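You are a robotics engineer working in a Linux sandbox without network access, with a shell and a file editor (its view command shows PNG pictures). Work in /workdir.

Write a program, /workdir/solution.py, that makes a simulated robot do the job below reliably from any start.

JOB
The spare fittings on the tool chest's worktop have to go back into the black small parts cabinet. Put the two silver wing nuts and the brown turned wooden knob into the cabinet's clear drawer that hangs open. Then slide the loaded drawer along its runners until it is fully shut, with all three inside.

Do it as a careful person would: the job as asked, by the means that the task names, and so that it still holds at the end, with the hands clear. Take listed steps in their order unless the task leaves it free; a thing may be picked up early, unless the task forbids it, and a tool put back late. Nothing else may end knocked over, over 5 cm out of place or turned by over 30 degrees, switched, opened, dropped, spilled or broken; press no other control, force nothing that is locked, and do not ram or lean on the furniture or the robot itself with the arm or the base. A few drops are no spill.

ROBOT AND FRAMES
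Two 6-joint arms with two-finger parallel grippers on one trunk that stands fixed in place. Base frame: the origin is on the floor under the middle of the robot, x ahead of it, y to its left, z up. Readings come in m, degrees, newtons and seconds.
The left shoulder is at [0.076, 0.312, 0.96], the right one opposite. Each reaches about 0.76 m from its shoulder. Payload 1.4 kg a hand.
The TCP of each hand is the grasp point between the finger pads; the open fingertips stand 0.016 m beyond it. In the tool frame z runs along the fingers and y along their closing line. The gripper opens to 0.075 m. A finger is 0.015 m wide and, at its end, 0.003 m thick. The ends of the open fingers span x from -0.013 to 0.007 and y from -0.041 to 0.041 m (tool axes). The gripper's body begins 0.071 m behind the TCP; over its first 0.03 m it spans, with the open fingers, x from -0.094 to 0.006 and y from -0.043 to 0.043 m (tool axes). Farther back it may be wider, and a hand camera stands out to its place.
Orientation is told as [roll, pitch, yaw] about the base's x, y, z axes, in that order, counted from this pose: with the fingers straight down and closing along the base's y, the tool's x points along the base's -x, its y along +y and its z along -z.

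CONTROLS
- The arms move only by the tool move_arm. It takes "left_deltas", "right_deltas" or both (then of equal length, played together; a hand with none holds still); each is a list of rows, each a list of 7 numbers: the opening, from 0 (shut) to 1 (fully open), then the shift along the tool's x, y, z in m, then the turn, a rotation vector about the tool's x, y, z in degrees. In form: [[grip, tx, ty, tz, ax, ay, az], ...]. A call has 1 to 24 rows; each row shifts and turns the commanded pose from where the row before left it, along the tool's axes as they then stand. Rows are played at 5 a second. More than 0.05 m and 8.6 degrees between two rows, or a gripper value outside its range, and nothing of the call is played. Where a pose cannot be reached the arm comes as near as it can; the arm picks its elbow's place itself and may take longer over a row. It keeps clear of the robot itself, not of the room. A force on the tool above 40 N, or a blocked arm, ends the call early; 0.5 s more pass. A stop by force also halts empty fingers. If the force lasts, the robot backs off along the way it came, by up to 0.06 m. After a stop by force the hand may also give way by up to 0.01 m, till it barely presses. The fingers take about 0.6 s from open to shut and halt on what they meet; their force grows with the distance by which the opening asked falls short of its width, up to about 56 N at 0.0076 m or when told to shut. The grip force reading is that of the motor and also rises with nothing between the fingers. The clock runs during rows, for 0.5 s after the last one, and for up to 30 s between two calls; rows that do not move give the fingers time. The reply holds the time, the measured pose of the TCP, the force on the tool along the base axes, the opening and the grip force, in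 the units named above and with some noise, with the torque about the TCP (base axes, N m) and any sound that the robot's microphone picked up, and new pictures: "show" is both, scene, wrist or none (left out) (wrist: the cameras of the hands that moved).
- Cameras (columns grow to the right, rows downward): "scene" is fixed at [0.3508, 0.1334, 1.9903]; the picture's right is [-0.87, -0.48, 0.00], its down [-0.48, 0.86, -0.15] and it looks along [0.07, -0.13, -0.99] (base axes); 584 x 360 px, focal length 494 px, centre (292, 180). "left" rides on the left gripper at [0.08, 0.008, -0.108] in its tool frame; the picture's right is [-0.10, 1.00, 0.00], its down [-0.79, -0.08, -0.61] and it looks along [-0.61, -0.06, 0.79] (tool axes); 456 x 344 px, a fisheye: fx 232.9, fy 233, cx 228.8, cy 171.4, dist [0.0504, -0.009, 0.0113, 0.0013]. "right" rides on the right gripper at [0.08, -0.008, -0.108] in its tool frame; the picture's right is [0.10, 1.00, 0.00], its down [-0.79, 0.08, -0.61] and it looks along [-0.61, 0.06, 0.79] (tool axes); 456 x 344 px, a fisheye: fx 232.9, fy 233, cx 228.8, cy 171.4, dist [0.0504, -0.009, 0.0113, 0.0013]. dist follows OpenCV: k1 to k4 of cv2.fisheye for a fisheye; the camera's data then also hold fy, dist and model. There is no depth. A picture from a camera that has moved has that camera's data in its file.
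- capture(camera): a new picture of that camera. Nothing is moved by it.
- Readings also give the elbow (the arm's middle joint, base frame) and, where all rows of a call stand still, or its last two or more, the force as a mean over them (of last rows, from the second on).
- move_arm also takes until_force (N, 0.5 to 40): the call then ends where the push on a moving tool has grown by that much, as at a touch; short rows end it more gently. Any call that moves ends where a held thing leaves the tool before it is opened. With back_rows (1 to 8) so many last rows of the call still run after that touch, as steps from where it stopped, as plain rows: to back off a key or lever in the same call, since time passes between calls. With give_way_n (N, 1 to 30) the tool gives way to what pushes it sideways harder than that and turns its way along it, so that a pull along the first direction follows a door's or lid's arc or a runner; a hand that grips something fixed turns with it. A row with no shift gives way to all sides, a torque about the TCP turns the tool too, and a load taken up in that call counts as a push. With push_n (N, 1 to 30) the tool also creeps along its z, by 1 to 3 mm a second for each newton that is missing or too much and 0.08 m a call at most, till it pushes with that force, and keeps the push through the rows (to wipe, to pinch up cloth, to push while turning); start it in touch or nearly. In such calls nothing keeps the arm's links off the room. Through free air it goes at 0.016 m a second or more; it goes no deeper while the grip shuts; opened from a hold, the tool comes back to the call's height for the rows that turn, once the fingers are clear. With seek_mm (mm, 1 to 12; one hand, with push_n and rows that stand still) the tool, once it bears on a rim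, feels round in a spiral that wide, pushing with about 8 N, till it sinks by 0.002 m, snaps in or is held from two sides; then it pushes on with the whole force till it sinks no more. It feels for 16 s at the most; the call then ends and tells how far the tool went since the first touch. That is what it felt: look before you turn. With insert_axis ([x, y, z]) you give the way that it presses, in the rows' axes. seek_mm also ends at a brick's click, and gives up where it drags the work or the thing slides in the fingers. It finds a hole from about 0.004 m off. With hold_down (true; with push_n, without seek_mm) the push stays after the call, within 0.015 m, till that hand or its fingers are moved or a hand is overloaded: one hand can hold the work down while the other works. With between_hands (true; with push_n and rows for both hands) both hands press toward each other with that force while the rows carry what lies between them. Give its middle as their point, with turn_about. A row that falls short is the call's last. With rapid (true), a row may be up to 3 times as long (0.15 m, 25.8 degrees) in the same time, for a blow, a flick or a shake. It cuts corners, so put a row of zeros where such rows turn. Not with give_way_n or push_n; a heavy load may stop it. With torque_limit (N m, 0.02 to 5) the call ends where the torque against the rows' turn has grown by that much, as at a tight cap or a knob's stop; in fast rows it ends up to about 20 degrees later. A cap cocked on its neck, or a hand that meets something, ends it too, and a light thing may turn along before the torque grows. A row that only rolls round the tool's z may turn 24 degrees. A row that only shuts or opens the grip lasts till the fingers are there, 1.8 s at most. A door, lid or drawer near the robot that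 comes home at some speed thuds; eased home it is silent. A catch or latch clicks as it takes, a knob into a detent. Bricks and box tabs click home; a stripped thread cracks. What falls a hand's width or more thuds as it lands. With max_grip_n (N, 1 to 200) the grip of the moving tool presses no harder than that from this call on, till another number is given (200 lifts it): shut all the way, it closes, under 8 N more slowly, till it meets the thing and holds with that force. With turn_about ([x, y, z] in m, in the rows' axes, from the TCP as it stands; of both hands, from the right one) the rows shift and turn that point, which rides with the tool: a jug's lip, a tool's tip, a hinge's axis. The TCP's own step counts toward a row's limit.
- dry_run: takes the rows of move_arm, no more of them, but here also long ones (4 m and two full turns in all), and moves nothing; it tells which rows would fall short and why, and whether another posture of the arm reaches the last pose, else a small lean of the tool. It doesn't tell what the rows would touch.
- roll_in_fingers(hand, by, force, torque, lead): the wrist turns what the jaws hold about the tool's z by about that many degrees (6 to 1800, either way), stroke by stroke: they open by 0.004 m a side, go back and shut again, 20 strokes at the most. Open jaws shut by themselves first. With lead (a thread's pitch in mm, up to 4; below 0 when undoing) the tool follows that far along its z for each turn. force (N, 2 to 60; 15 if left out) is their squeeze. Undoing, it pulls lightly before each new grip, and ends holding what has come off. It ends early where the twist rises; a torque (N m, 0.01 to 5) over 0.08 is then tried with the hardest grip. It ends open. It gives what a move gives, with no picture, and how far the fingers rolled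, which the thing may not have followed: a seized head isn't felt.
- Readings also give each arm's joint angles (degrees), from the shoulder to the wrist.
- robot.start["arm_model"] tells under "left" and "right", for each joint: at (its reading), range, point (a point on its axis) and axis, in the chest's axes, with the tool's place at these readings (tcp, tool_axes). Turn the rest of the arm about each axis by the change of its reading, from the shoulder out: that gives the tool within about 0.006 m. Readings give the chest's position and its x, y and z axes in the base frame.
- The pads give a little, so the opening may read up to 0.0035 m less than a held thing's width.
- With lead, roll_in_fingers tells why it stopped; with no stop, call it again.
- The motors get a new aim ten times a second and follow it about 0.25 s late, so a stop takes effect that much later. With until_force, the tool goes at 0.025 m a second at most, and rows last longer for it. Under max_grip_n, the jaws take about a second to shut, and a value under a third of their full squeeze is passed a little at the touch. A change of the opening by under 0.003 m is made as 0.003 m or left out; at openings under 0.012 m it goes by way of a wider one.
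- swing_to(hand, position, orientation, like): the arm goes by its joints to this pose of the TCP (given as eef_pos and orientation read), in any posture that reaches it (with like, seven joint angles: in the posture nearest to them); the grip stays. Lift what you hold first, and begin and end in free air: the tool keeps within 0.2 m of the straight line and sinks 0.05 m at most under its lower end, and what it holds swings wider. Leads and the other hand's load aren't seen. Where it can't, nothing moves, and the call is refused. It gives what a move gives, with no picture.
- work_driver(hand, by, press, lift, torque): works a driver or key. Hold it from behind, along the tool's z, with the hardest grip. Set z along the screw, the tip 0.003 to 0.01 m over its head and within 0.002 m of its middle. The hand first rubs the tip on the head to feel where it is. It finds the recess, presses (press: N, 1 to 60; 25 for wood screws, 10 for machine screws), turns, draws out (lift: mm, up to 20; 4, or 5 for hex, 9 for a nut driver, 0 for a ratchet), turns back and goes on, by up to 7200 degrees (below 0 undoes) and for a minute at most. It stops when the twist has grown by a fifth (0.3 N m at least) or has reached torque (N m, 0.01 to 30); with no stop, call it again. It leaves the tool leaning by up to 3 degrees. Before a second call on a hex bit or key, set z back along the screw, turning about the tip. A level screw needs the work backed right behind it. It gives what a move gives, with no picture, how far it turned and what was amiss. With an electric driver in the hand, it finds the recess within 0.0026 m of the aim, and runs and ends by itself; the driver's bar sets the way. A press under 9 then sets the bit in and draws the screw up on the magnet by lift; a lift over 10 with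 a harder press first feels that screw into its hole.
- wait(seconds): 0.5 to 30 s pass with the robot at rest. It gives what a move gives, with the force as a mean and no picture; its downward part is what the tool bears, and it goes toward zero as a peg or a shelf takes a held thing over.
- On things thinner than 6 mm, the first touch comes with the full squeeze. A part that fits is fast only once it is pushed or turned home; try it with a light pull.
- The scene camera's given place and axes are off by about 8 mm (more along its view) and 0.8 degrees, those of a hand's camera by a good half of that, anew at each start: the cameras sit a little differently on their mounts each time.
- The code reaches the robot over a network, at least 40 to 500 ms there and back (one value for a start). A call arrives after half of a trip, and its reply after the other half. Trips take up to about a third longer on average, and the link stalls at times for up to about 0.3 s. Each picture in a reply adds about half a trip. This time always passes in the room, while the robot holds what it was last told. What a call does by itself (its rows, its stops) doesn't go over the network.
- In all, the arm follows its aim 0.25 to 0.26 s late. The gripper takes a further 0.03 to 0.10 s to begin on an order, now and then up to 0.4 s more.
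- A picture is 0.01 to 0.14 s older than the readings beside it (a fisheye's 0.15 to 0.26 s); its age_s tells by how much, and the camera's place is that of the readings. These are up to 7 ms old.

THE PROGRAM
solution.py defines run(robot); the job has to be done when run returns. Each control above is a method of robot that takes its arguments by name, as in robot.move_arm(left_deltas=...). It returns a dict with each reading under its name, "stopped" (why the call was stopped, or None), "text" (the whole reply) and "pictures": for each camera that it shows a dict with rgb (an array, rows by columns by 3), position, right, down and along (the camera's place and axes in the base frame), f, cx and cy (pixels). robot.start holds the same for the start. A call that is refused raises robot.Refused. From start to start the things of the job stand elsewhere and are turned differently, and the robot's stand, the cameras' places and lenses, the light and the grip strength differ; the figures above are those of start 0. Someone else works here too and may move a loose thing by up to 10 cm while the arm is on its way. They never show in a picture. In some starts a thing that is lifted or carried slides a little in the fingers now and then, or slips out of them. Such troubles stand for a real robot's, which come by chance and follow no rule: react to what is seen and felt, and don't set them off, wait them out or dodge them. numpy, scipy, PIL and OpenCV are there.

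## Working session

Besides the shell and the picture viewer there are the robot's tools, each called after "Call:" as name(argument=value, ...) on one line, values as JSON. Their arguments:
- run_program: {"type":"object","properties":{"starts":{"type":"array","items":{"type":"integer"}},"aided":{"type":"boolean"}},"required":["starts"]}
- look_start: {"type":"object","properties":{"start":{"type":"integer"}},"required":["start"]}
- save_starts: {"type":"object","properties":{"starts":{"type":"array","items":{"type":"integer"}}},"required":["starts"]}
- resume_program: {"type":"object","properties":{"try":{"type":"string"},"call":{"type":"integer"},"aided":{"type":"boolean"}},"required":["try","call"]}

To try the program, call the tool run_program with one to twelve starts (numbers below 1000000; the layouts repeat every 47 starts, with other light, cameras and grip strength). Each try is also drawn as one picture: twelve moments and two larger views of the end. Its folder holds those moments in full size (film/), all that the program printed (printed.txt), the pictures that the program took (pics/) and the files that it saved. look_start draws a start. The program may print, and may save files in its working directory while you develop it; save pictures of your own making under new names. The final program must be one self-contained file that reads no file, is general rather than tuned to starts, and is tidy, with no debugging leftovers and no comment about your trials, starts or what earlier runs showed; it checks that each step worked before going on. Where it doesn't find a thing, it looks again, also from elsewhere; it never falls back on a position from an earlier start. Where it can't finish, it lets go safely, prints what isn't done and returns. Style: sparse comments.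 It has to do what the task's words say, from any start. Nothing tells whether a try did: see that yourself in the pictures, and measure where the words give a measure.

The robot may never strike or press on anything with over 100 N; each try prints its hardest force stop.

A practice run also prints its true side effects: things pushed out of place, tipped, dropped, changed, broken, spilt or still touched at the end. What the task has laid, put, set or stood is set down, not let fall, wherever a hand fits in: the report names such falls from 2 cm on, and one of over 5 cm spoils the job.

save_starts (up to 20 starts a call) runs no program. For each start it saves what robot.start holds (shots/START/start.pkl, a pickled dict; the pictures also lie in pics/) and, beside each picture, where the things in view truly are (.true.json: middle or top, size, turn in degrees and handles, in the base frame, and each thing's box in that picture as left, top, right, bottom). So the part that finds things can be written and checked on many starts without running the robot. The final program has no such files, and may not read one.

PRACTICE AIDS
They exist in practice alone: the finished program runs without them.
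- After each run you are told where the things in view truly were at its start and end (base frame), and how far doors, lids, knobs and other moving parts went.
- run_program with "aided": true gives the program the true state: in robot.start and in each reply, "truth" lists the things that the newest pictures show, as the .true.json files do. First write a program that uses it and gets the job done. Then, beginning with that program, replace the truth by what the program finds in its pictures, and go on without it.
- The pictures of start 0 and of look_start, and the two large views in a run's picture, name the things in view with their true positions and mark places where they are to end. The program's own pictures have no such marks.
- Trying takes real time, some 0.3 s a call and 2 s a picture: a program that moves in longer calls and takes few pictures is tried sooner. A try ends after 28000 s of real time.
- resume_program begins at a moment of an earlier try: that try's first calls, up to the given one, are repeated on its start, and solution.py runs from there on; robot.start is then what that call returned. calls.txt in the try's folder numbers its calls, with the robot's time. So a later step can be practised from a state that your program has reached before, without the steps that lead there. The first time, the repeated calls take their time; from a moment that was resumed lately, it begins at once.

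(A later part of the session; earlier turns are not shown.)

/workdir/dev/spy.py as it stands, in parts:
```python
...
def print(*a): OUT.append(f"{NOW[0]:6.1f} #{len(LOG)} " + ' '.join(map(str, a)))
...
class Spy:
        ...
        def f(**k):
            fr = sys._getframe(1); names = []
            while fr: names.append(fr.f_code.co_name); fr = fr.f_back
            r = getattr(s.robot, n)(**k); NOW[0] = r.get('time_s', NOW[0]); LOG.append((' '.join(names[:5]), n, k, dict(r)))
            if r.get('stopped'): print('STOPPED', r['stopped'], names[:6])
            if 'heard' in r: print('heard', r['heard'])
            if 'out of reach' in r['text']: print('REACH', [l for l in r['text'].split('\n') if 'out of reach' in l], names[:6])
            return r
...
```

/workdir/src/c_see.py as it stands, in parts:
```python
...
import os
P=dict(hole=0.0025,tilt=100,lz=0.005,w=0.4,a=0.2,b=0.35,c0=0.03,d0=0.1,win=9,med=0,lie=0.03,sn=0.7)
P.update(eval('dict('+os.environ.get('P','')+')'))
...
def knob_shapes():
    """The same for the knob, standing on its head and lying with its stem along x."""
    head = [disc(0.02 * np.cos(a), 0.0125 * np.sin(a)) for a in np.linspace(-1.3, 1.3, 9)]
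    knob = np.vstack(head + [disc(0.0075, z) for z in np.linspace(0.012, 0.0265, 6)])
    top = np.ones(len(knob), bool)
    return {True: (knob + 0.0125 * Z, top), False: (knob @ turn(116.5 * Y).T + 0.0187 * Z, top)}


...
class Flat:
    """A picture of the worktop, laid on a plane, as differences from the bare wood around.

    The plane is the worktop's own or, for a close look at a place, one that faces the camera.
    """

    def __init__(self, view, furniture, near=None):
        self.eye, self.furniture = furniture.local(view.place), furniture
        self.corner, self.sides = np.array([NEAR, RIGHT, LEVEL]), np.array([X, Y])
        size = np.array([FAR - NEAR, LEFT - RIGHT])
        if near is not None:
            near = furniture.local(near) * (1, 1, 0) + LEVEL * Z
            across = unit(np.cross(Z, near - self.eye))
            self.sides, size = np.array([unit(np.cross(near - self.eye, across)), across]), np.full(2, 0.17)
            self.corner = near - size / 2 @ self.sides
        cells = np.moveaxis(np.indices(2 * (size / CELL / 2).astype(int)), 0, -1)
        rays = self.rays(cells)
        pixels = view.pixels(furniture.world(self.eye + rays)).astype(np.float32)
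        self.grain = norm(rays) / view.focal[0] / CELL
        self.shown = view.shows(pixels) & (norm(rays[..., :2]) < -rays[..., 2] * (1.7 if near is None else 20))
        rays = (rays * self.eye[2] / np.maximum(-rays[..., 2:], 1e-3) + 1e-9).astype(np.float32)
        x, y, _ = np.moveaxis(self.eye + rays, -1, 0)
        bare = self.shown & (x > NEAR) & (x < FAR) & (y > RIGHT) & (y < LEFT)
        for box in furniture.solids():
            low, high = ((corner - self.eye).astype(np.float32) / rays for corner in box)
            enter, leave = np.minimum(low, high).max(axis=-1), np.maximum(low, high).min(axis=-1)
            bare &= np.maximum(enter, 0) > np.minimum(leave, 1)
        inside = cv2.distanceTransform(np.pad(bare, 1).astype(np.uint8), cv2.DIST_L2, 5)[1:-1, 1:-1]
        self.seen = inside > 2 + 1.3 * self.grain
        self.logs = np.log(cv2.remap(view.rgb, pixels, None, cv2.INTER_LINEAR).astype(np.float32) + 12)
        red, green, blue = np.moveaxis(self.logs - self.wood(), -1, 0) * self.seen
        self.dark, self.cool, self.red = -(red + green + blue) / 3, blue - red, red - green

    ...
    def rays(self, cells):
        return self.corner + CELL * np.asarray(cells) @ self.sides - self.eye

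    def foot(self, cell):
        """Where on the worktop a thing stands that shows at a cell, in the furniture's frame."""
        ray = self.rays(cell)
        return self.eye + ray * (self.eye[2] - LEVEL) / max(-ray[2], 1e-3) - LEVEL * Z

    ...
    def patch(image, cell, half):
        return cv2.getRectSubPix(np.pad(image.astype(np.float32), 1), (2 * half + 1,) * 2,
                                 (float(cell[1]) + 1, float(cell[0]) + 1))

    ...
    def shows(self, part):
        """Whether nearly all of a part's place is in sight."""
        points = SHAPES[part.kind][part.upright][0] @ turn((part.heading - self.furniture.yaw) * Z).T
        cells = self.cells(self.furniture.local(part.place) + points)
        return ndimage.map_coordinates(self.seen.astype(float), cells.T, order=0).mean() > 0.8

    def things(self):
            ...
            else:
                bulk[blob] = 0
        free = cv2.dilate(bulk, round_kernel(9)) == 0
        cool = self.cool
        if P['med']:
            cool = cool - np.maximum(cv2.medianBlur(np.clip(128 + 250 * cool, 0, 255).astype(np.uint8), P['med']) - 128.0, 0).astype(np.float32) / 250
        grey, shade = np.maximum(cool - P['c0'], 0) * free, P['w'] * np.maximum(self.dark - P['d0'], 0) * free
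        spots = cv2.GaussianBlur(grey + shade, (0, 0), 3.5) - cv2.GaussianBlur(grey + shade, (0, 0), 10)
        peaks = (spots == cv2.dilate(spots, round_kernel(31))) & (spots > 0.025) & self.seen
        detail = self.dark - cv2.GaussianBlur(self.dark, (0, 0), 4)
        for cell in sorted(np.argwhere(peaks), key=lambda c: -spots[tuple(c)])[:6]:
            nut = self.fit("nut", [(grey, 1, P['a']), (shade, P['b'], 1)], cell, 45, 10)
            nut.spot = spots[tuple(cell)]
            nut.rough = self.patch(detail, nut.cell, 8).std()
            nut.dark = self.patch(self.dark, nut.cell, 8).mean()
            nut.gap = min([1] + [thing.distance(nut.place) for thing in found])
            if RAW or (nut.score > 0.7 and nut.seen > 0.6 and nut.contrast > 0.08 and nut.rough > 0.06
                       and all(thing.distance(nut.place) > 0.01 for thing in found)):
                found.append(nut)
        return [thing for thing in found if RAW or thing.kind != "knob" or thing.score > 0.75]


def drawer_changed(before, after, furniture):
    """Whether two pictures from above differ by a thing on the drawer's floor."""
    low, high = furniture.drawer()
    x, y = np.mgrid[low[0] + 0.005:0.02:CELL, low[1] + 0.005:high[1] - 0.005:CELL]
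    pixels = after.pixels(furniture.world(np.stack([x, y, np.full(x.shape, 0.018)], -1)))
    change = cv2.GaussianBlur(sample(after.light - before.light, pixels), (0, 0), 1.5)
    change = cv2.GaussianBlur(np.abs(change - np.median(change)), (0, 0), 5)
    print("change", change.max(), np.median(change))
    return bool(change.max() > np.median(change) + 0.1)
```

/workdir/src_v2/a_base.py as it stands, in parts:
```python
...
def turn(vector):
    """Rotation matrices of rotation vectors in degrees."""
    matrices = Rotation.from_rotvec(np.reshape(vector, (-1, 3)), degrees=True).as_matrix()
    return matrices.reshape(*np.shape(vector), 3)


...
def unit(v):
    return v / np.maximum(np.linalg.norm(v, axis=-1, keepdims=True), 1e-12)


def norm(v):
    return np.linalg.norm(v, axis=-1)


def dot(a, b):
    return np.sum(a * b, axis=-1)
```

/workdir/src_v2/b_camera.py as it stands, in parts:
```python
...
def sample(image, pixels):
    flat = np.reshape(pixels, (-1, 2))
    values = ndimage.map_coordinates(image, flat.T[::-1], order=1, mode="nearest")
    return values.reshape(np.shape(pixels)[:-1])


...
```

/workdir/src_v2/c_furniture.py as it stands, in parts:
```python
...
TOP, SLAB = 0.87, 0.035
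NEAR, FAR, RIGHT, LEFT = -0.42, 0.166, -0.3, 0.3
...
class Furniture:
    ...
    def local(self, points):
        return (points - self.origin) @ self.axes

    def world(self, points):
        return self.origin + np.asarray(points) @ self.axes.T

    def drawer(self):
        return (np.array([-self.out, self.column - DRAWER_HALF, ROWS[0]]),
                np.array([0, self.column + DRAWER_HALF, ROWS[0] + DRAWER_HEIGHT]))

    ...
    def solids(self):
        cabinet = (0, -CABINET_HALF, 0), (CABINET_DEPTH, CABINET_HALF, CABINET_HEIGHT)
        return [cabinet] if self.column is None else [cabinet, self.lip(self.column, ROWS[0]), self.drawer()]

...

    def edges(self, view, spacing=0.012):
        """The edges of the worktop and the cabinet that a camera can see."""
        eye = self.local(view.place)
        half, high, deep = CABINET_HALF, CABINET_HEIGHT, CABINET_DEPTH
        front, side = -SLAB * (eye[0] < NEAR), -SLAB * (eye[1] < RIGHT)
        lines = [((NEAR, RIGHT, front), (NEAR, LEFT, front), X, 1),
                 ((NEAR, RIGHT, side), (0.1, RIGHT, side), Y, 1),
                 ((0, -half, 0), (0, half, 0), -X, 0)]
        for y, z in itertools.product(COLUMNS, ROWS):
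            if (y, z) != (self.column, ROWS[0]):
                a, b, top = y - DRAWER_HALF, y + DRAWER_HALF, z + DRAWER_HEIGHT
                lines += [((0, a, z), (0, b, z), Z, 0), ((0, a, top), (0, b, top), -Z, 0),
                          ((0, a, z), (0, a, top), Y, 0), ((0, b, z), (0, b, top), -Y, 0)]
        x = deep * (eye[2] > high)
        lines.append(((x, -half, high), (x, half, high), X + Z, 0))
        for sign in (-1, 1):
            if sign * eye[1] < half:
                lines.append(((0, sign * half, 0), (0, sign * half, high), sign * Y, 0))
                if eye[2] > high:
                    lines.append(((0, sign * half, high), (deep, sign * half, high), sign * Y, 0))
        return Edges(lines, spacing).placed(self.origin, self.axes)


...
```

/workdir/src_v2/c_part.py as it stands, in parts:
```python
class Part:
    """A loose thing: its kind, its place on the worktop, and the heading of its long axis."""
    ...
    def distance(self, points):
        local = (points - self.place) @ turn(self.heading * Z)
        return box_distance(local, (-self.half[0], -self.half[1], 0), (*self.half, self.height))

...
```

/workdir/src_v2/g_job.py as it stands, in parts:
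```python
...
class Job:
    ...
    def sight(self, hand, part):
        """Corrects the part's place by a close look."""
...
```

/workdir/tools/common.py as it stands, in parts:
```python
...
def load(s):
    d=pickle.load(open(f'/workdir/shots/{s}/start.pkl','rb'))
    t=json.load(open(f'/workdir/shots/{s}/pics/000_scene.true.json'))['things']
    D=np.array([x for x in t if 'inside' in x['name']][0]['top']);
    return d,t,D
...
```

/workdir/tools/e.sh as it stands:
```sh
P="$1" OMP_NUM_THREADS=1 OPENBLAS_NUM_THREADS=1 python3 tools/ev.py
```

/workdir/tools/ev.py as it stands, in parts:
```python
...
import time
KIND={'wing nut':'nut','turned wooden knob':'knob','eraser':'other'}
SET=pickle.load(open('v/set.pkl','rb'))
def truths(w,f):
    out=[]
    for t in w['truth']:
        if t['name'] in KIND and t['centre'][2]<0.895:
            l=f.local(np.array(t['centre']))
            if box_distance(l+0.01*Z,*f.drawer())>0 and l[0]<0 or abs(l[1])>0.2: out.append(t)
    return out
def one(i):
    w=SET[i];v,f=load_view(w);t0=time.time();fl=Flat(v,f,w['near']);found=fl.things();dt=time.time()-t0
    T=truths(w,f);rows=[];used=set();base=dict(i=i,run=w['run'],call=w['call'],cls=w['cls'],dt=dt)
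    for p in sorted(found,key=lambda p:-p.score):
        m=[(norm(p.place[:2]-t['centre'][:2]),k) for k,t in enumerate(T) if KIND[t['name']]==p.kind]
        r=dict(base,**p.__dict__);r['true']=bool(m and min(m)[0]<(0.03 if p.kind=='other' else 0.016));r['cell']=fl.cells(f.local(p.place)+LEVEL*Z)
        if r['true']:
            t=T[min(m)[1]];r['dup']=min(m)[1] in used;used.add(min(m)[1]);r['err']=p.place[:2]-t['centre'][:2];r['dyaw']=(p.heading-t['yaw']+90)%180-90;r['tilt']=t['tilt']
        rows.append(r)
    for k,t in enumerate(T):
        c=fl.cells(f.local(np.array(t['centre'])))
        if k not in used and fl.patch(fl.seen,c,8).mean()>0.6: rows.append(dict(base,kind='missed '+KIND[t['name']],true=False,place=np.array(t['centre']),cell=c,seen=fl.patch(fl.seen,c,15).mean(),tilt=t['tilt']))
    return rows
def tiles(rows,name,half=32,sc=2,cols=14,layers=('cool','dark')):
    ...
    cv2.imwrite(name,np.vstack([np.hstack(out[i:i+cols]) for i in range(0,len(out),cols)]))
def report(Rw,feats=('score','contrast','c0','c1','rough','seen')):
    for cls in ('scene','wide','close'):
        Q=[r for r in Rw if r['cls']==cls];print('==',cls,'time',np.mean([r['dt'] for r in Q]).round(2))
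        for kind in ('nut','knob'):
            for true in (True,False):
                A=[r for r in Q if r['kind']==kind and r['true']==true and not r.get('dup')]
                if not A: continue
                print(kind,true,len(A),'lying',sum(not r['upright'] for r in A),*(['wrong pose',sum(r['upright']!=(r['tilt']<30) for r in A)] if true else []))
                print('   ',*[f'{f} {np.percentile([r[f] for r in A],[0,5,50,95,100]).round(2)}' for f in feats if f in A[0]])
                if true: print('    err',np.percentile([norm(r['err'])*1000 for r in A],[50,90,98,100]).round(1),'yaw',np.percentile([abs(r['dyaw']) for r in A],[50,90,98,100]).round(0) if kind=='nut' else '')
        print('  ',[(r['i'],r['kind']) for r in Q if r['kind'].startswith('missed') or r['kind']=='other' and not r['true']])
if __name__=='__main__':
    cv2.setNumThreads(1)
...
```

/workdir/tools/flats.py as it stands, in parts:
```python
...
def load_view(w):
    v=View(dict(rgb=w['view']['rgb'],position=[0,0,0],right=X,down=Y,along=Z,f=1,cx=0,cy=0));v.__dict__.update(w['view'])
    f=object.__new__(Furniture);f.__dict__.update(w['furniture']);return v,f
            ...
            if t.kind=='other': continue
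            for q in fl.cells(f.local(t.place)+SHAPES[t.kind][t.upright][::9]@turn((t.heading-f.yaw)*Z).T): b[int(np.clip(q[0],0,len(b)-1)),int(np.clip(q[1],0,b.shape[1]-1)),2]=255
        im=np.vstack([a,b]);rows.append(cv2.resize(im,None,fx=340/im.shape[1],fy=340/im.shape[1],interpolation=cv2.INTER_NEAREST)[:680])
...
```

```bash
cd /workdir && python3 - <<'EOF'
s=open('/workdir/src/c_see.py').read()
s=s.replace("P=dict(hole=0.0025,tilt=100,lz=0.005,w=0.4,a=0.2,b=0.35,c0=0.03,d0=0.1,win=9,med=0,","P=dict(hole=0.0022,tilt=100,lz=0.002,w=0.2,a=0.1,b=0.35,c0=0.03,d0=0.1,win=9,med=31,")
s=s.replace("(1.7 if near is None else 20)","(2.3 if near is None else 20)")
s=s.replace("            nut.gap =","            nut.around = self.patch(self.seen, nut.cell, 15).mean()\n            ray = self.rays(nut.cell); nut.slope = norm(ray[:2]) / -ray[2]\n            nut.gap =")
s=s.replace("(spots > 0.025)","(spots > 0.015)")
open('/workdir/src/c_see.py','w').write(s)
s=open('/workdir/tools/ev.py').read()
s=s.replace("'rough','seen')","'rough','seen','spot','around')")
open('/workdir/tools/ev.py','w').write(s)
EOF
sh tools/e.sh raw=1 >/dev/null; python3 - <<'EOF'
import sys;sys.path.insert(0,'tools')
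import pickle,numpy as np,cv2
Rw=pickle.load(open('v/ev.pkl','rb'))
N=[r for r in Rw if r['kind']=='nut' and not r.get('dup')]
F=('score','contrast','c0','c1','rough','seen','around','spot','gap','slope')
def show(r): print(r['i'],r['cls'],r['true'],r['upright'],*[f"{k} {r[k]:.3f}" for k in F])
print([(r['i'],r['kind']) for r in Rw if r['kind'].startswith('missed') or r['kind'] in('other','knob') and not r['true']])
print('weak true')
for r in N:
    if r['true'] and (r['score']<0.72 or r['contrast']<0.06 or r['rough']<0.07 or r['around']<0.6): show(r)
print('strong false')
for r in N:
    if not r['true'] and r['score']>0.6 and r['contrast']>0.04 and r['rough']>0.06 and r['seen']>0.6 and r['gap']>0.005: show(r)
EOF
```

```text
[(178, 'knob'), (181, 'knob'), (200, 'knob'), (295, 'missed nut'), (298, 'missed nut'), (329, 'knob'), (329, 'missed other'), (350, 'knob'), (364, 'knob'), (376, 'missed nut')]
weak true
12 scene True True score 0.772 contrast 0.052 c0 0.052 c1 0.007 rough 0.080 seen 1.000 around 1.000 spot 0.062 gap 0.110 slope 0.242
22 scene True True score 0.713 contrast 0.113 c0 0.109 c1 0.030 rough 0.289 seen 1.000 around 0.935 spot 0.086 gap 0.158 slope 0.075
42 scene True True score 0.782 contrast 0.045 c0 0.028 c1 0.036 rough 0.107 seen 0.933 around 0.843 spot 0.047 gap 0.086 slope 0.381
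46 scene True True score 0.616 contrast 0.061 c0 0.050 c1 0.034 rough 0.130 seen 1.000 around 1.000 spot 0.061 gap 0.090 slope 0.241
78 scene True True score 0.532 contrast 0.016 c0 0.015 c1 0.007 rough 0.112 seen 0.564 around 0.578 spot 0.036 gap 0.071 slope 0.247
99 close True True score 0.663 contrast 0.039 c0 0.039 c1 0.006 rough 0.082 seen 0.617 around 0.341 spot 0.034 gap 0.122 slope 1.900
144 close True True score 0.949 contrast 0.127 c0 0.121 c1 0.038 rough 0.145 seen 0.835 around 0.413 spot 0.101 gap 0.146 slope 1.720
172 close True True score 0.649 contrast 0.020 c0 0.009 c1 0.018 rough 0.090 seen 0.428 around 0.484 spot 0.021 gap 0.095 slope 1.275
180 scene True True score 0.791 contrast 0.044 c0 0.024 c1 0.037 rough 0.109 seen 0.911 around 0.814 spot 0.048 gap 0.086 slope 0.384
185 scene True True score 0.787 contrast 0.042 c0 0.023 c1 0.035 rough 0.109 seen 0.885 around 0.778 spot 0.043 gap 0.086 slope 0.385
189 scene True True score 0.797 contrast 0.044 c0 0.025 c1 0.036 rough 0.109 seen 0.911 around 0.814 spot 0.046 gap 0.178 slope 0.384
195 scene True True score 0.799 contrast 0.043 c0 0.023 c1 0.036 rough 0.108 seen 0.911 around 0.814 spot 0.045 gap 0.178 slope 0.384
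203 close True True score 0.915 contrast 0.099 c0 0.097 c1 0.019 rough 0.098 seen 0.835 around 0.441 spot 0.073 gap 0.150 slope 2.265
213 wide True True score 0.803 contrast 0.046 c0 0.046 c1 0.006 rough 0.055 seen 0.619 around 0.650 spot 0.052 gap 0.085 slope 0.747
223 scene True True score 0.770 contrast 0.050 c0 0.050 c1 0.006 rough 0.084 seen 1.000 around 1.000 spot 0.060 gap 0.111 slope 0.243
224 wide True True score 0.667 contrast 0.057 c0 0.044 c1 0.037 rough 0.155 seen 1.000 around 1.000 spot 0.123 gap 0.109 slope 1.377
227 wide True True score 0.982 contrast 0.122 c0 0.121 c1 0.017 rough 0.226 seen 0.637 around 0.587 spot 0.161 gap 0.179 slope 0.847
233 wide True True score 0.810 contrast 0.088 c0 0.083 c1 0.031 rough 0.067 seen 1.000 around 1.000 spot 0.109 gap 0.039 slope 1.851
236 wide True True score 0.677 contrast 0.056 c0 0.056 c1 0.005 rough 0.105 seen 0.694 around 0.686 spot 0.077 gap 0.108 slope 0.817
240 scene True True score 0.769 contrast 0.050 c0 0.050 c1 0.006 rough 0.084 seen 1.000 around 1.000 spot 0.060 gap 0.111 slope 0.243
241 wide True True score 0.656 contrast 0.059 c0 0.048 c1 0.035 rough 0.163 seen 1.000 around 1.000 spot 0.134 gap 0.109 slope 1.374
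245 scene True True score 0.777 contrast 0.045 c0 0.045 c1 0.004 rough 0.071 seen 1.000 around 1.000 spot 0.054 gap 0.127 slope 0.243
248 scene True True score 0.797 contrast 0.052 c0 0.052 c1 0.004 rough 0.072 seen 1.000 around 1.000 spot 0.062 gap 0.131 slope 0.243
256 wide True True score 0.999 contrast 0.134 c0 0.132 c1 0.020 rough 0.244 seen 0.654 around 0.596 spot 0.179 gap 0.179 slope 0.844
332 wide True True score 0.829 contrast 0.041 c0 0.041 c1 0.004 rough 0.061 seen 0.706 around 0.686 spot 0.049 gap 0.131 slope 0.745
strong false
1 scene False False score 0.770 contrast 0.129 c0 0.129 c1 0.005 rough 0.132 seen 0.745 around 0.722 spot 0.093 gap 0.083 slope 0.263
41 scene False True score 0.816 contrast 0.046 c0 0.000 c1 0.046 rough 0.107 seen 0.697 around 0.548 spot 0.024 gap 0.021 slope 0.556
41 scene False True score 0.812 contrast 0.042 c0 0.000 c1 0.042 rough 0.099 seen 0.692 around 0.548 spot 0.022 gap 0.055 slope 0.490
51 scene False True score 0.896 contrast 0.127 c0 0.127 c1 0.001 rough 0.127 seen 0.695 around 0.626 spot 0.130 gap 0.012 slope 0.241
55 scene False False score 0.847 contrast 0.054 c0 0.000 c1 0.054 rough 0.152 seen 0.725 around 0.435 spot 0.035 gap 0.300 slope 0.634
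55 scene False True score 0.708 contrast 0.058 c0 0.000 c1 0.058 rough 0.114 seen 0.708 around 0.548 spot 0.027 gap 0.020 slope 0.596
55 scene False True score 0.617 contrast 0.066 c0 0.058 c1 0.031 rough 0.180 seen 1.000 around 1.000 spot 0.040 gap 0.017 slope 0.476
77 scene False True score 0.877 contrast 0.088 c0 0.000 c1 0.088 rough 0.239 seen 0.652 around 0.252 spot 0.063 gap 0.381 slope 0.374
84 close False True score 0.993 contrast 0.092 c0 0.000 c1 0.092 rough 0.256 seen 0.604 around 0.213 spot 0.054 gap 0.145 slope 2.028
86 close False True score 0.934 contrast 0.094 c0 0.000 c1 0.094 rough 0.232 seen 0.729 around 0.468 spot 0.067 gap 0.085 slope 1.597
87 close False True score 0.983 contrast 0.086 c0 0.000 c1 0.086 rough 0.232 seen 0.711 around 0.364 spot 0.060 gap 0.088 slope 2.284
90 close False False score 0.888 contrast 0.056 c0 0.056 c1 0.000 rough 0.085 seen 0.695 around 0.424 spot 0.052 gap 0.047 slope 0.600
113 close False True score 0.650 contrast 0.088 c0 0.041 c1 0.078 rough 0.249 seen 0.692 around 0.555 spot 0.060 gap 0.029 slope 2.096
113 close False True score 0.649 contrast 0.087 c0 0.062 c1 0.061 rough 0.196 seen 0.683 around 0.509 spot 0.065 gap 0.153 slope 2.426
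114 close False True score 0.626 contrast 0.089 c0 0.061 c1 0.065 rough 0.244 seen 0.637 around 0.511 spot 0.073 gap 0.136 slope 2.649
115 close False False score 0.660 contrast 0.052 c0 0.037 c1 0.036 rough 0.147 seen 0.681 around 0.399 spot 0.041 gap 0.183 slope 4.392
120 close False True score 0.837 contrast 0.100 c0 0.097 c1 0.022 rough 0.112 seen 0.673 around 0.559 spot 0.067 gap 0.058 slope 0.179
121 close False True score 0.832 contrast 0.103 c0 0.102 c1 0.015 rough 0.093 seen 0.654 around 0.561 spot 0.073 gap 0.056 slope 0.225
125 wide False True score 0.762 contrast 0.069 c0 0.069 c1 0.000 rough 0.107 seen 0.618 around 0.623 spot 0.107 gap 0.008 slope 0.880
168 scene False True score 0.685 contrast 0.051 c0 0.040 c1 0.031 rough 0.073 seen 0.698 around 0.534 spot 0.048 gap 0.310 slope 0.650
170 wide False True score 0.925 contrast 0.042 c0 0.042 c1 0.000 rough 0.078 seen 0.706 around 0.601 spot 0.034 gap 0.052 slope 1.044
173 scene False True score 0.694 contrast 0.051 c0 0.040 c1 0.032 rough 0.080 seen 0.698 around 0.534 spot 0.048 gap 0.310 slope 0.650
176 scene False True score 0.698 contrast 0.053 c0 0.042 c1 0.032 rough 0.076 seen 0.698 around 0.534 spot 0.048 gap 0.310 slope 0.650
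179 scene False True score 0.702 contrast 0.052 c0 0.040 c1 0.033 rough 0.080 seen 0.698 around 0.534 spot 0.048 gap 0.640 slope 0.650
234 wide False True score 0.730 contrast 0.062 c0 0.062 c1 0.000 rough 0.094 seen 0.632 around 0.649 spot 0.097 gap 0.007 slope 0.869
238 scene False True score 0.682 contrast 0.072 c0 0.056 c1 0.045 rough 0.159 seen 1.000 around 1.000 spot 0.051 gap 0.019 slope 0.626
251 scene False True score 0.794 contrast 0.048 c0 0.047 c1 0.005 rough 0.072 seen 1.000 around 1.000 spot 0.056 gap 0.131 slope 0.243
277 close False True score 0.934 contrast 0.129 c0 0.000 c1 0.129 rough 0.241 seen 0.885 around 0.691 spot 0.084 gap 1.000 slope 2.508
295 close False True score 0.831 contrast 0.170 c0 0.166 c1 0.035 rough 0.112 seen 0.984 around 0.976 spot 0.152 gap 1.000 slope 2.953
298 close False True score 0.742 contrast 0.106 c0 0.100 c1 0.035 rough 0.123 seen 0.970 around 0.935 spot 0.118 gap 1.000 slope 3.076
301 wide False True score 0.696 contrast 0.060 c0 0.060 c1 0.005 rough 0.113 seen 0.706 around 0.692 spot 0.082 gap 0.110 slope 0.817
315 scene False True score 0.684 contrast 0.072 c0 0.053 c1 0.048 rough 0.193 seen 1.000 around 1.000 spot 0.051 gap 0.019 slope 0.625
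319 scene False True score 0.682 contrast 0.074 c0 0.059 c1 0.045 rough 0.162 seen 1.000 around 1.000 spot 0.051 gap 0.018 slope 0.626
320 close False False score 0.802 contrast 0.087 c0 0.087 c1 0.000 rough 0.077 seen 0.703 around 0.455 spot 0.070 gap 0.058 slope 0.852
321 scene False True score 0.691 contrast 0.074 c0 0.059 c1 0.046 rough 0.158 seen 1.000 around 1.000 spot 0.052 gap 0.017 slope 0.626
322 close False True score 0.772 contrast 0.110 c0 0.110 c1 0.000 rough 0.100 seen 0.966 around 0.437 spot 0.055 gap 0.045 slope 0.665
323 close False True score 0.715 contrast 0.105 c0 0.105 c1 0.000 rough 0.130 seen 0.859 around 0.398 spot 0.059 gap 0.017 slope 0.611
324 scene False True score 0.681 contrast 0.073 c0 0.057 c1 0.045 rough 0.157 seen 1.000 around 1.000 spot 0.050 gap 0.018 slope 0.626
326 scene False True score 0.700 contrast 0.075 c0 0.059 c1 0.045 rough 0.158 seen 1.000 around 1.000 spot 0.051 gap 0.017 slope 0.626
329 scene False False score 0.839 contrast 0.042 c0 0.001 c1 0.042 rough 0.123 seen 0.710 around 0.434 spot 0.028 gap 0.504 slope 0.597
329 scene False True score 0.656 contrast 0.069 c0 0.061 c1 0.032 rough 0.127 seen 1.000 around 1.000 spot 0.039 gap 0.008 slope 0.641
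336 close False True score 0.917 contrast 0.074 c0 0.000 c1 0.074 rough 0.159 seen 0.725 around 0.582 spot 0.048 gap 0.056 slope 2.055
341 close False True score 0.921 contrast 0.113 c0 0.000 c1 0.113 rough 0.258 seen 0.759 around 0.611 spot 0.082 gap 0.066 slope 1.596
344 close False True score 0.757 contrast 0.063 c0 0.001 c1 0.063 rough 0.173 seen 0.651 around 0.530 spot 0.037 gap 0.071 slope 2.760
352 close False True score 0.923 contrast 0.121 c0 0.103 c1 0.063 rough 0.209 seen 0.799 around 0.464 spot 0.098 gap 0.135 slope 2.318
376 close False True score 0.835 contrast 0.134 c0 0.118 c1 0.063 rough 0.173 seen 1.000 around 0.966 spot 0.106 gap 1.000 slope 2.115
```

```bash
cd /workdir && cat > /tmp/new_see.py <<'EOF'
CELL, LEVEL = 0.001, 0.008


def disc(radius, z, step=0.0008):
    x, y = np.mgrid[-radius:radius:step, -radius:radius:step].reshape(2, -1) + step / 2
    return np.column_stack([x, y, np.full(len(x), z)])[np.hypot(x, y) < radius]


def nut_shapes():
    """The points of a standing and a lying wing nut, its wings along x, and which of them face up."""
    boss = np.vstack([disc(0.006 - z / 8, z) for z in np.linspace(0, 0.008, 9)])
    wing = np.vstack([disc(0.004, y)[:, [0, 2, 1]] + (0.005 + s, 0, 0.005 + s)
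                      for s in np.linspace(0, 0.01, 6) for y in (-0.001, 0, 0.001)])
    nut = np.vstack([boss, wing, wing * (-1, 1, 1)])
    out, up = norm(nut[:, :2]), nut[:, 2]
    top = (out > 0.0022) & (up > 0.0075) & ((out < 0.005) | (up - out > 0.0045) | (up + out > 0.034))
    lying = nut @ turn(100 * X).T + (0, 0.006, 0.005)
    return {True: (nut, top), False: (lying, lying[:, 2] > 0.002)}


def knob_shapes():
    """The same for the knob, standing on its head and lying with its stem along x."""
    head = [disc(0.02 * np.cos(a), 0.0125 * np.sin(a)) for a in np.linspace(-1.3, 1.3, 9)]
    knob = np.vstack(head + [disc(0.0075, z) for z in np.linspace(0.012, 0.0265, 6)])
    top = np.ones(len(knob), bool)
    return {True: (knob + 0.0125 * Z, top), False: (knob @ turn(116.5 * Y).T + 0.0187 * Z, top)}


SHAPES = {"nut": nut_shapes(), "knob": knob_shapes()}


def round_kernel(size):
    return cv2.getStructuringElement(cv2.MORPH_ELLIPSE, (size, size))


def blur(image, width):
    return cv2.GaussianBlur(image, (0, 0), width)


def correlate(image, template):
    return cv2.matchTemplate(image, template, cv2.TM_CCORR)


def patch(image, cell, half):
    return cv2.getRectSubPix(np.pad(image.astype(np.float32), 1), (2 * half + 1,) * 2,
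                             (float(cell[1]) + 1, float(cell[0]) + 1))


def blobs(mask):
    """The regions of a mask that are too thick for a wing nut."""
    mask = cv2.morphologyEx(mask.astype(np.uint8), cv2.MORPH_CLOSE, round_kernel(5))
    count, labels = cv2.connectedComponents(cv2.morphologyEx(mask, cv2.MORPH_OPEN, round_kernel(15)))
    return [labels == label for label in range(1, count)]


def slope(rays):
    return norm(rays[..., :2]) / np.maximum(-rays[..., 2], 1e-3)


class Flat:
    """A picture of the worktop, laid on a plane, as differences from the bare wood around.

    The plane is the worktop's own or, for a close look at a place, one that faces the camera.
    """

    def __init__(self, view, furniture, near=None):
        self.eye, self.furniture = furniture.local(view.place), furniture
        self.corner, self.sides = np.array([NEAR, RIGHT, LEVEL]), np.array([X, Y])
        size, self.flattest = np.array([FAR - NEAR, LEFT - RIGHT]), 1.7
        if near is not None:
            near = furniture.local(near) * (1, 1, 0) + LEVEL * Z
            across = unit(np.cross(Z, near - self.eye))
            self.sides = np.array([unit(np.cross(near - self.eye, across)), across])
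            size, self.flattest = np.full(2, 0.17), 15
            self.corner = near - size / 2 @ self.sides
        rays = self.rays(np.moveaxis(np.indices(2 * (size / CELL / 2).astype(int)), 0, -1))
        pixels = view.pixels(furniture.world(self.eye + rays)).astype(np.float32)
        self.grain = norm(rays) / view.focal[0] / CELL
        feet = self.eye + rays * self.eye[2] / np.maximum(-rays[..., 2:], 1e-3)
        bare = view.shows(pixels) & (slope(rays) < 1.35 * self.flattest) & furniture.in_sight(self.eye, feet)
        inside = cv2.distanceTransform(np.pad(bare, 1).astype(np.uint8), cv2.DIST_L2, 5)[1:-1, 1:-1]
        self.seen = inside > 2 + 1.3 * self.grain
        self.logs = np.log(cv2.remap(view.rgb, pixels, None, cv2.INTER_LINEAR).astype(np.float32) + 12)
        red, green, blue = np.moveaxis(self.logs - self.wood(), -1, 0) * self.seen
        self.dark, self.cool, self.red = -(red + green + blue) / 3, blue - red, red - green

    def wood(self):
        seen, logs = self.seen[::2, ::2], self.logs[::2, ::2]
        wood = usual = np.median(logs[seen], axis=0) if seen.any() else np.zeros(3)
        lighter = seen & (logs.mean(axis=-1) > usual.mean())
        for limit, trusted in ((0.5, lighter), (0.25, False)):
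            plain = seen & (np.abs(logs - wood).max(axis=-1) < limit)
            weight = blur(plain.astype(np.float32), 12)[..., None]
            around = (blur(logs * plain[..., None], 12) + 0.01 * usual) / (weight + 0.01)
            levels = np.clip((np.where((plain | trusted)[..., None], logs, around) - 3.4) * 115, 0, 255)
            wood = cv2.medianBlur(levels.astype(np.uint8), 41).astype(np.float32) / 115 + 3.4
        return cv2.resize(cv2.blur(wood, (5, 5)), self.seen.shape[::-1])

    def rays(self, cells):
        return self.corner + CELL * np.asarray(cells) @ self.sides - self.eye

    def foot(self, cell):
        """Where on the worktop a thing stands that shows at a cell, in the furniture's frame."""
        ray = self.rays(cell)
        return self.eye + ray * (self.eye[2] - LEVEL) / max(-ray[2], 1e-3) - LEVEL * Z

    def cells(self, points):
        normal, rays = np.cross(*self.sides), points - self.eye
        spots = self.eye + rays * (dot(self.corner - self.eye, normal) / dot(rays, normal))[..., None]
        return (spots - self.corner) @ self.sides.T / CELL

    def cells_of(self, part):
        points = SHAPES[part.kind][part.upright][0] @ turn(part.heading * Z).T
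        return self.cells(self.furniture.local(part.place + points))

    def shows(self, part):
        """Whether nearly all of a part's place is in sight."""
        return ndimage.map_coordinates(self.seen.astype(float), self.cells_of(part).T, order=0).mean() > 0.8

    def stamps(self, kind, upright, heading, cell, half):
        """How a part that stands at a cell covers the cells around it with its top and with its sides."""
        points, top = SHAPES[kind][upright]
        spots = self.cells(self.foot(cell) + points @ turn(heading * Z).T) - cell
        rows, columns = np.clip(np.rint(spots) + half, 0, 2 * half).astype(int).T
        cover = np.zeros((2 * half + 1, 2 * half + 1, 2), np.float32)
        cover[rows[top], columns[top], 0] = cover[rows, columns, 1] = 1
        cover = cv2.morphologyEx(cover, cv2.MORPH_CLOSE, np.ones((3, 3)))
        grain = ndimage.map_coordinates(self.grain, np.reshape(cell, (2, 1)), order=0, mode="nearest")
        top, whole = cv2.split(blur(cover, 0.6 + 0.5 * grain.item()))
        return top, whole - top

    def fit(self, kind, cues, cell, half, reach):
        """The part near a cell that best explains the cues, its share in sight, and each cue's strength.

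        A cue is an image, with how much a part's top and its sides show in it.
        """
        poses = [(True, heading) for heading in range(0, 180 if kind == "nut" else 1, 6)]
        poses += [(False, heading) for heading in range(0, 360, 15)]
        for _ in range(3):
            stamps = [self.stamps(kind, *pose, cell, half) for pose in poses]
            window = cv2.dilate((np.sum(stamps, axis=1).max(axis=0) > 0.3).astype(np.float32), round_kernel(9))
            seen, *images = (patch(image, cell, half + reach) for image in (self.seen, *(cue[0] for cue in cues)))
            energy = np.maximum(correlate(sum(image**2 for image in images), window), 1e-3)
            fits = []
            for (upright, heading), (top, sides) in zip(poses, stamps):
                area, models = np.sum(top + sides), [a * top + b * sides for _, a, b in cues]
                shown = correlate(seen, top + sides) / area
                explained = [correlate(image, model) ** 2 / np.sum(model**2) for image, model in zip(images, models)]
                score = np.sqrt(sum(explained) / np.sqrt(energy * energy.max()) / np.maximum(shown, 0.7))
                i = np.unravel_index(score.argmax(), score.shape)
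                fits.append((score[i] - 0.03 * (not upright), upright, heading, i, shown[i],
                             [np.sqrt(cue[i] / area) for cue in explained]))
            score, upright, heading, i, shown, strengths = max(fits)
            cell = np.add(cell, i) - reach
            if norm(np.subtract(i, reach)) < 5:
                break
        part = Part(kind, self.furniture.world(self.foot(cell)), heading + self.furniture.yaw, upright, score)
        part.seen, part.c0, part.c1 = shown, strengths[0], strengths[-1]  # DEBUG
        return part, shown, strengths

    def knobs(self):
        dark, cool, red = (blur(layer, 1) for layer in (self.dark, self.cool, self.red))
        brown = (np.clip(dark / 0.25 - 0.5, 0, 1) * np.clip(red / 0.06 - 0.3, 0, 1)
                 * np.clip((2.6 * dark + cool) / 0.2 + 0.5, 0, 1))
        for blob in blobs(brown > 0.4):
            knob, _, (strength,) = self.fit("knob", [(brown, 1, 1)], np.rint(np.argwhere(blob).mean(axis=0)), 70, 25)
            if knob.score > 0.75 and strength > 0.4:
                yield knob

    def nuts(self, free, others):
        """Wing nuts show by a grey top and darker sides; a gleam on the wood is wider and has no dark."""
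        gleam = cv2.medianBlur(np.clip(250 * self.cool, 0, 255).astype(np.uint8), 31).astype(np.float32) / 250
        grey, shade = np.maximum(self.cool - gleam - 0.03, 0) * free, 0.2 * np.maximum(self.dark - 0.1, 0) * free
        spots = blur(grey + shade, 3.5) - blur(grey + shade, 10)
        peaks = (spots == cv2.dilate(spots, round_kernel(31))) & (spots > 0.025) & self.seen
        detail = self.dark - blur(self.dark, 4)
        for cell in sorted(np.argwhere(peaks), key=lambda cell: -spots[tuple(cell)])[:6]:
            nut, shown, strengths = self.fit("nut", [(grey, 1, 0.1), (shade, 0.35, 1)], cell, 45, 10)
            least = 0.75 if any(thing.distance(nut.place) < 0.028 for thing in others) else 0.6
            nut.rough = patch(detail, self.cells(self.furniture.local(nut.place) + LEVEL * Z), 8).std()  # DEBUG
            if (nut.score > least and shown > 0.72 and norm(strengths) > 0.04 and min(strengths) > 0.002
                    and patch(detail, self.cells(self.furniture.local(nut.place) + LEVEL * Z), 8).std() > 0.06):
                yield nut

    def things(self):
        found, taken = list(self.knobs()), np.zeros(self.seen.shape, np.uint8)
        for knob in found:
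            cv2.fillConvexPoly(taken, cv2.convexHull(np.rint(self.cells_of(knob)[:, ::-1]).astype(np.int32)), 1)
        odd = (blur(self.dark, 1) > 0.35) | (np.abs(blur(self.cool, 1)) > 0.13)
        for blob in blobs(odd & (cv2.dilate(taken, round_kernel(9)) == 0)):
            if blob.sum() > 900 or self.cool[blob].mean() < 0:
                taken[blob] = 1
                if np.mean(2.6 * self.dark[blob] + self.cool[blob]) < 0 or self.cool[blob].mean() > 0 or 1:
                    middle, size, heading = cv2.minAreaRect(np.argwhere(blob).astype(np.float32))
                    found.append(Part("other", self.furniture.world(self.foot(middle)), heading + self.furniture.yaw,
                                      half=tuple(np.multiply(size, CELL / 2))))
        for nut in self.nuts(cv2.dilate(taken, round_kernel(9)) == 0, found[:]):
            if all(thing.distance(nut.place) > 0.008 for thing in found):
                found.append(nut)
        return [thing for thing in found if slope(self.furniture.local(thing.place) - self.eye) < self.flattest]


def drawer_changed(before, after, furniture):
    """Whether two pictures from above differ by a thing on the drawer's floor."""
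    low, high = furniture.drawer()
    x, y = np.mgrid[low[0] + 0.005:0.02:CELL, low[1] + 0.005:high[1] - 0.005:CELL]
    pixels = after.pixels(furniture.world(np.stack([x, y, np.full(x.shape, 0.018)], -1)))
    change = blur(sample(after.light - before.light, pixels), 1.5)
    change = blur(np.abs(change - np.median(change)), 5)
    return bool(change.max() > np.median(change) + 0.1)


EOF
cp /tmp/new_see.py src/c_see.py; python3 - <<'EOF'
s=open('/workdir/src/c_furniture.py').read()
s=s.replace('''    def edges(self, view''','''    def in_sight(self, eye, points):
        """Which points are over the worktop with nothing between them and the eye, all in its own frame."""
        x, y, _ = np.moveaxis(points, -1, 0)
        free, rays = (x > NEAR) & (x < FAR) & (y > RIGHT) & (y < LEFT), (points - eye + 1e-9).astype(np.float32)
        for box in self.solids():
            low, high = ((corner - eye).astype(np.float32) / rays for corner in box)
            enter, leave = np.minimum(low, high).max(axis=-1), np.maximum(low, high).min(axis=-1)
            free = free & (np.maximum(enter, 0) > np.minimum(leave, 1))
        return free

    def edges(self, view''')
open('/workdir/src/c_furniture.py','w').write(s)
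import re
for f in('tools/ev.py','tools/flats.py'):
    s=open('/workdir/'+f).read().replace('fl.patch(','patch(').replace('SHAPES[t.kind][t.upright][::9]','SHAPES[t.kind][t.upright][0][::9]').replace("if k not in used and ","if k not in used and slope(f.local(np.array(t['centre']))-fl.eye)<fl.flattest-0.1 and ");open('/workdir/'+f,'w').write(s)
EOF
time sh tools/e.sh;  python3 - <<'EOF'
import sys;sys.path.insert(0,'tools')
from ev import *
Rw=pickle.load(open('v/ev.pkl','rb'))
A=[r for r in Rw if not r['true']]
print([(r['i'],r['kind']) for r in A])
tiles(A[:42],'v/a.png')
EOF
```

```text
== scene time 0.71
nut True 265 lying 11 wrong pose 0
    score [0.62 0.75 0.84 0.9  0.94] c0 [0.02 0.05 0.12 0.16 0.18] c1 [0.   0.01 0.03 0.05 0.06] rough [0.07 0.09 0.16 0.27 0.38] seen [0.89 0.99 1.   1.   1.  ]
    err [2.2 3.6 5.  5.4] yaw [ 2.  5. 13. 19.]
nut False 2 lying 1
    score [0.77 0.77 0.78 0.79 0.79] c0 [0.05 0.05 0.09 0.13 0.13] c1 [0. 0. 0. 0. 0.] rough [0.07 0.07 0.1  0.13 0.13] seen [0.75 0.76 0.87 0.99 1.  ]
knob True 114 lying 0 wrong pose 0
    score [0.91 0.93 0.96 0.97 0.98] c0 [0.77 0.79 0.86 0.9  0.97] c1 [0.77 0.79 0.86 0.9  0.97] seen [0.86 1.   1.   1.   1.  ]
    err [1.4 2.2 3.2 3.6] yaw 
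   []
== wide time 0.81
nut True 56 lying 0 wrong pose 0
    score [0.66 0.74 0.85 0.94 0.95] c0 [0.04 0.05 0.12 0.18 0.18] c1 [0.03 0.03 0.05 0.06 0.08] rough [0.11 0.12 0.19 0.27 0.33] seen [0.78 0.88 1.   1.   1.  ]
    err [2.2 4.2 6.3 7.2] yaw [ 4. 14. 44. 74.]
nut False 1 lying 1
    score [0.77 0.77 0.77 0.77 0.77] c0 [0.12 0.12 0.12 0.12 0.12] c1 [0. 0. 0. 0. 0.] rough [0.06 0.06 0.06 0.06 0.06] seen [1. 1. 1. 1. 1.]
knob True 37 lying 2 wrong pose 2
    score [0.8  0.94 0.98 0.99 1.  ] c0 [0.44 0.73 0.93 0.97 0.98] c1 [0.44 0.73 0.93 0.97 0.98] seen [0.66 0.81 1.   1.   1.  ]
    err [ 3.6  5.7  7.4 11.3] yaw 
knob False 1 lying 1
    score [0.78 0.78 0.78 0.78 0.78] c0 [0.51 0.51 0.51 0.51 0.51] c1 [0.51 0.51 0.51 0.51 0.51] seen [1. 1. 1. 1. 1.]
   [(213, 'missed nut'), (225, 'missed nut'), (227, 'missed nut'), (237, 'other'), (237, 'missed nut'), (242, 'missed nut'), (256, 'missed nut'), (347, 'missed other')]
== close time 0.27
nut True 121 lying 22 wrong pose 0
    score [0.72 0.78 0.88 0.92 0.95] c0 [0.07 0.1  0.18 0.22 0.24] c1 [0.01 0.02 0.04 0.06 0.06] rough [0.09 0.1  0.19 0.31 0.35] seen [0.78 0.86 1.   1.   1.  ]
    err [ 3.4  7.5 12.6 14.8] yaw [ 2.  6. 17. 64.]
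nut False 4 lying 0
    score [0.74 0.76 0.83 0.91 0.92] c0 [0.1  0.1  0.11 0.16 0.17] c1 [0.03 0.03 0.05 0.06 0.06] rough [0.11 0.11 0.15 0.2  0.21] seen [0.8  0.82 0.98 1.   1.  ]
knob True 48 lying 2 wrong pose 1
    score [0.82 0.92 0.97 0.99 0.99] c0 [0.49 0.59 0.92 0.96 0.98] c1 [0.49 0.59 0.92 0.96 0.98] seen [0.58 0.68 1.   1.   1.  ]
    err [ 4.2 10.4 13.2 14.1] yaw 
knob False 1 lying 0
    score [0.94 0.94 0.94 0.94 0.94] c0 [0.57 0.57 0.57 0.57 0.57] c1 [0.57 0.57 0.57 0.57 0.57] seen [0.69 0.69 0.69 0.69 0.69]
   [(105, 'missed nut'), (172, 'missed nut'), (214, 'missed nut'), (253, 'missed nut'), (258, 'missed nut'), (295, 'missed nut'), (298, 'missed nut'), (376, 'missed nut')]
[(1, 'nut'), (105, 'missed nut'), (172, 'missed nut'), (178, 'knob'), (213, 'missed nut'), (214, 'missed nut'), (225, 'missed nut'), (227, 'missed nut'), (237, 'other'), (237, 'missed nut'), (242, 'missed nut'), (251, 'nut'), (253, 'missed nut'), (256, 'missed nut'), (258, 'missed nut'), (295, 'nut'), (295, 'missed nut'), (298, 'nut'), (298, 'missed nut'), (347, 'knob'), (347, 'nut'), (347, 'missed other'), (352, 'nut'), (376, 'nut'), (376, 'missed nut')]
real	1m38.660s
user	3m10.348s
sys	0m1.555s
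```

View /workdir/v/a.png

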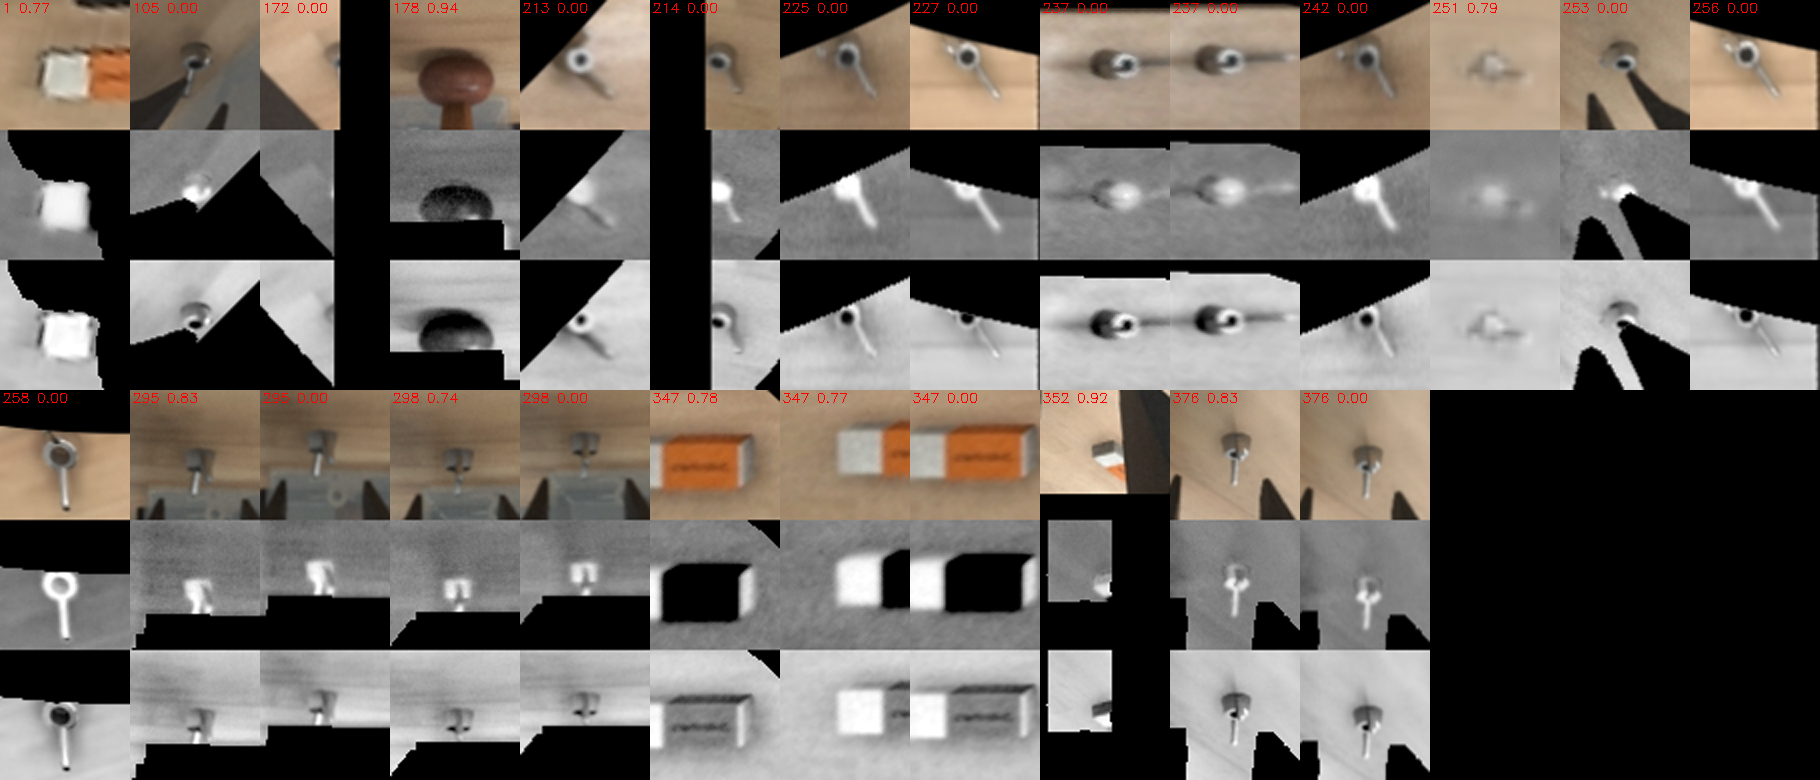

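```bash
cd /workdir && cat > /tmp/st.py <<'EOF'
import sys;sys.path.insert(0,'/workdir/tools')
from ev import *
def st(i):
    w=SET[i];v,f=load_view(w);fl=Flat(v,f,w['near']);out=[]
    for t in truths(w,f):
        if t['name']=='wing nut': continue
        c=np.array(t['centre'])
        if t['name']=='eraser':
            best=None
            for s in(-1,1):
                q=fl.cells(f.local(c+s*0.015*turn(t['yaw']*Z)[:,0]+0.006*Z));m=patch(fl.cool,q,5).mean()
                if best is None or m<best[0]: best=m,q
            q=best[1]
        else: q=fl.cells(f.local(c*(1,1,0)+(TOP+0.012)*Z))
        if patch(fl.seen,q,10).mean()>0.95 and slope(f.local(c)-fl.eye)<3: out.append((t['name'],i,w['cls'],*[np.median(patch(l,q,12 if t['name']!='eraser' else 6)) for l in(fl.dark,fl.cool,fl.red)]))
    return out
if __name__=='__main__':
    cv2.setNumThreads(1)
    with Pool(2) as Q: A=sum(Q.map(st,range(len(SET))),[])
    for n in('eraser','turned wooden knob'):
        B=np.array([a[3:] for a in A if a[0]==n]);d,c,r=B.T;print(n,len(B))
        for k,x in dict(dark=d,cool=c,red=r,mix=2.6*d+c,m2=1.5*d+c,gb=-(c+r),m3=d+c+r).items(): print('  ',k,np.percentile(x,[0,2,10,50,90,98,100]).round(2))
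    print([a for a in A if a[1] in(347,329)])
EOF
OMP_NUM_THREADS=1 python3 /tmp/st.py
```

```text
eraser 162
   dark [0.14 0.17 0.19 0.24 0.29 0.37 0.39]
   cool [-0.96 -0.95 -0.78 -0.69 -0.51 -0.4  -0.37]
   red [0.22 0.23 0.26 0.34 0.37 0.42 0.42]
   mix [-0.21 -0.19 -0.14 -0.07  0.06  0.17  0.19]
   m2 [-0.5  -0.43 -0.4  -0.33 -0.21 -0.08 -0.05]
   gb [0.12 0.17 0.24 0.34 0.42 0.54 0.54]
   m3 [-0.24 -0.19 -0.16 -0.11 -0.02  0.06  0.09]
turned wooden knob 194
   dark [0.32 0.34 0.38 0.45 0.63 0.77 0.83]
   cool [-0.29 -0.26 -0.24 -0.22 -0.19 -0.16 -0.15]
   red [0.16 0.16 0.17 0.19 0.22 0.24 0.24]
   mix [0.63 0.66 0.77 0.97 1.4  1.77 1.94]
   m2 [0.28 0.29 0.35 0.47 0.72 0.93 1.03]
   gb [-0.04 -0.03 -0.01  0.03  0.06  0.07  0.08]
   m3 [0.28 0.29 0.34 0.43 0.62 0.77 0.83]
[('eraser', 347, 'wide', np.float32(0.3892384), np.float32(-0.9641247), np.float32(0.4226332))]
```

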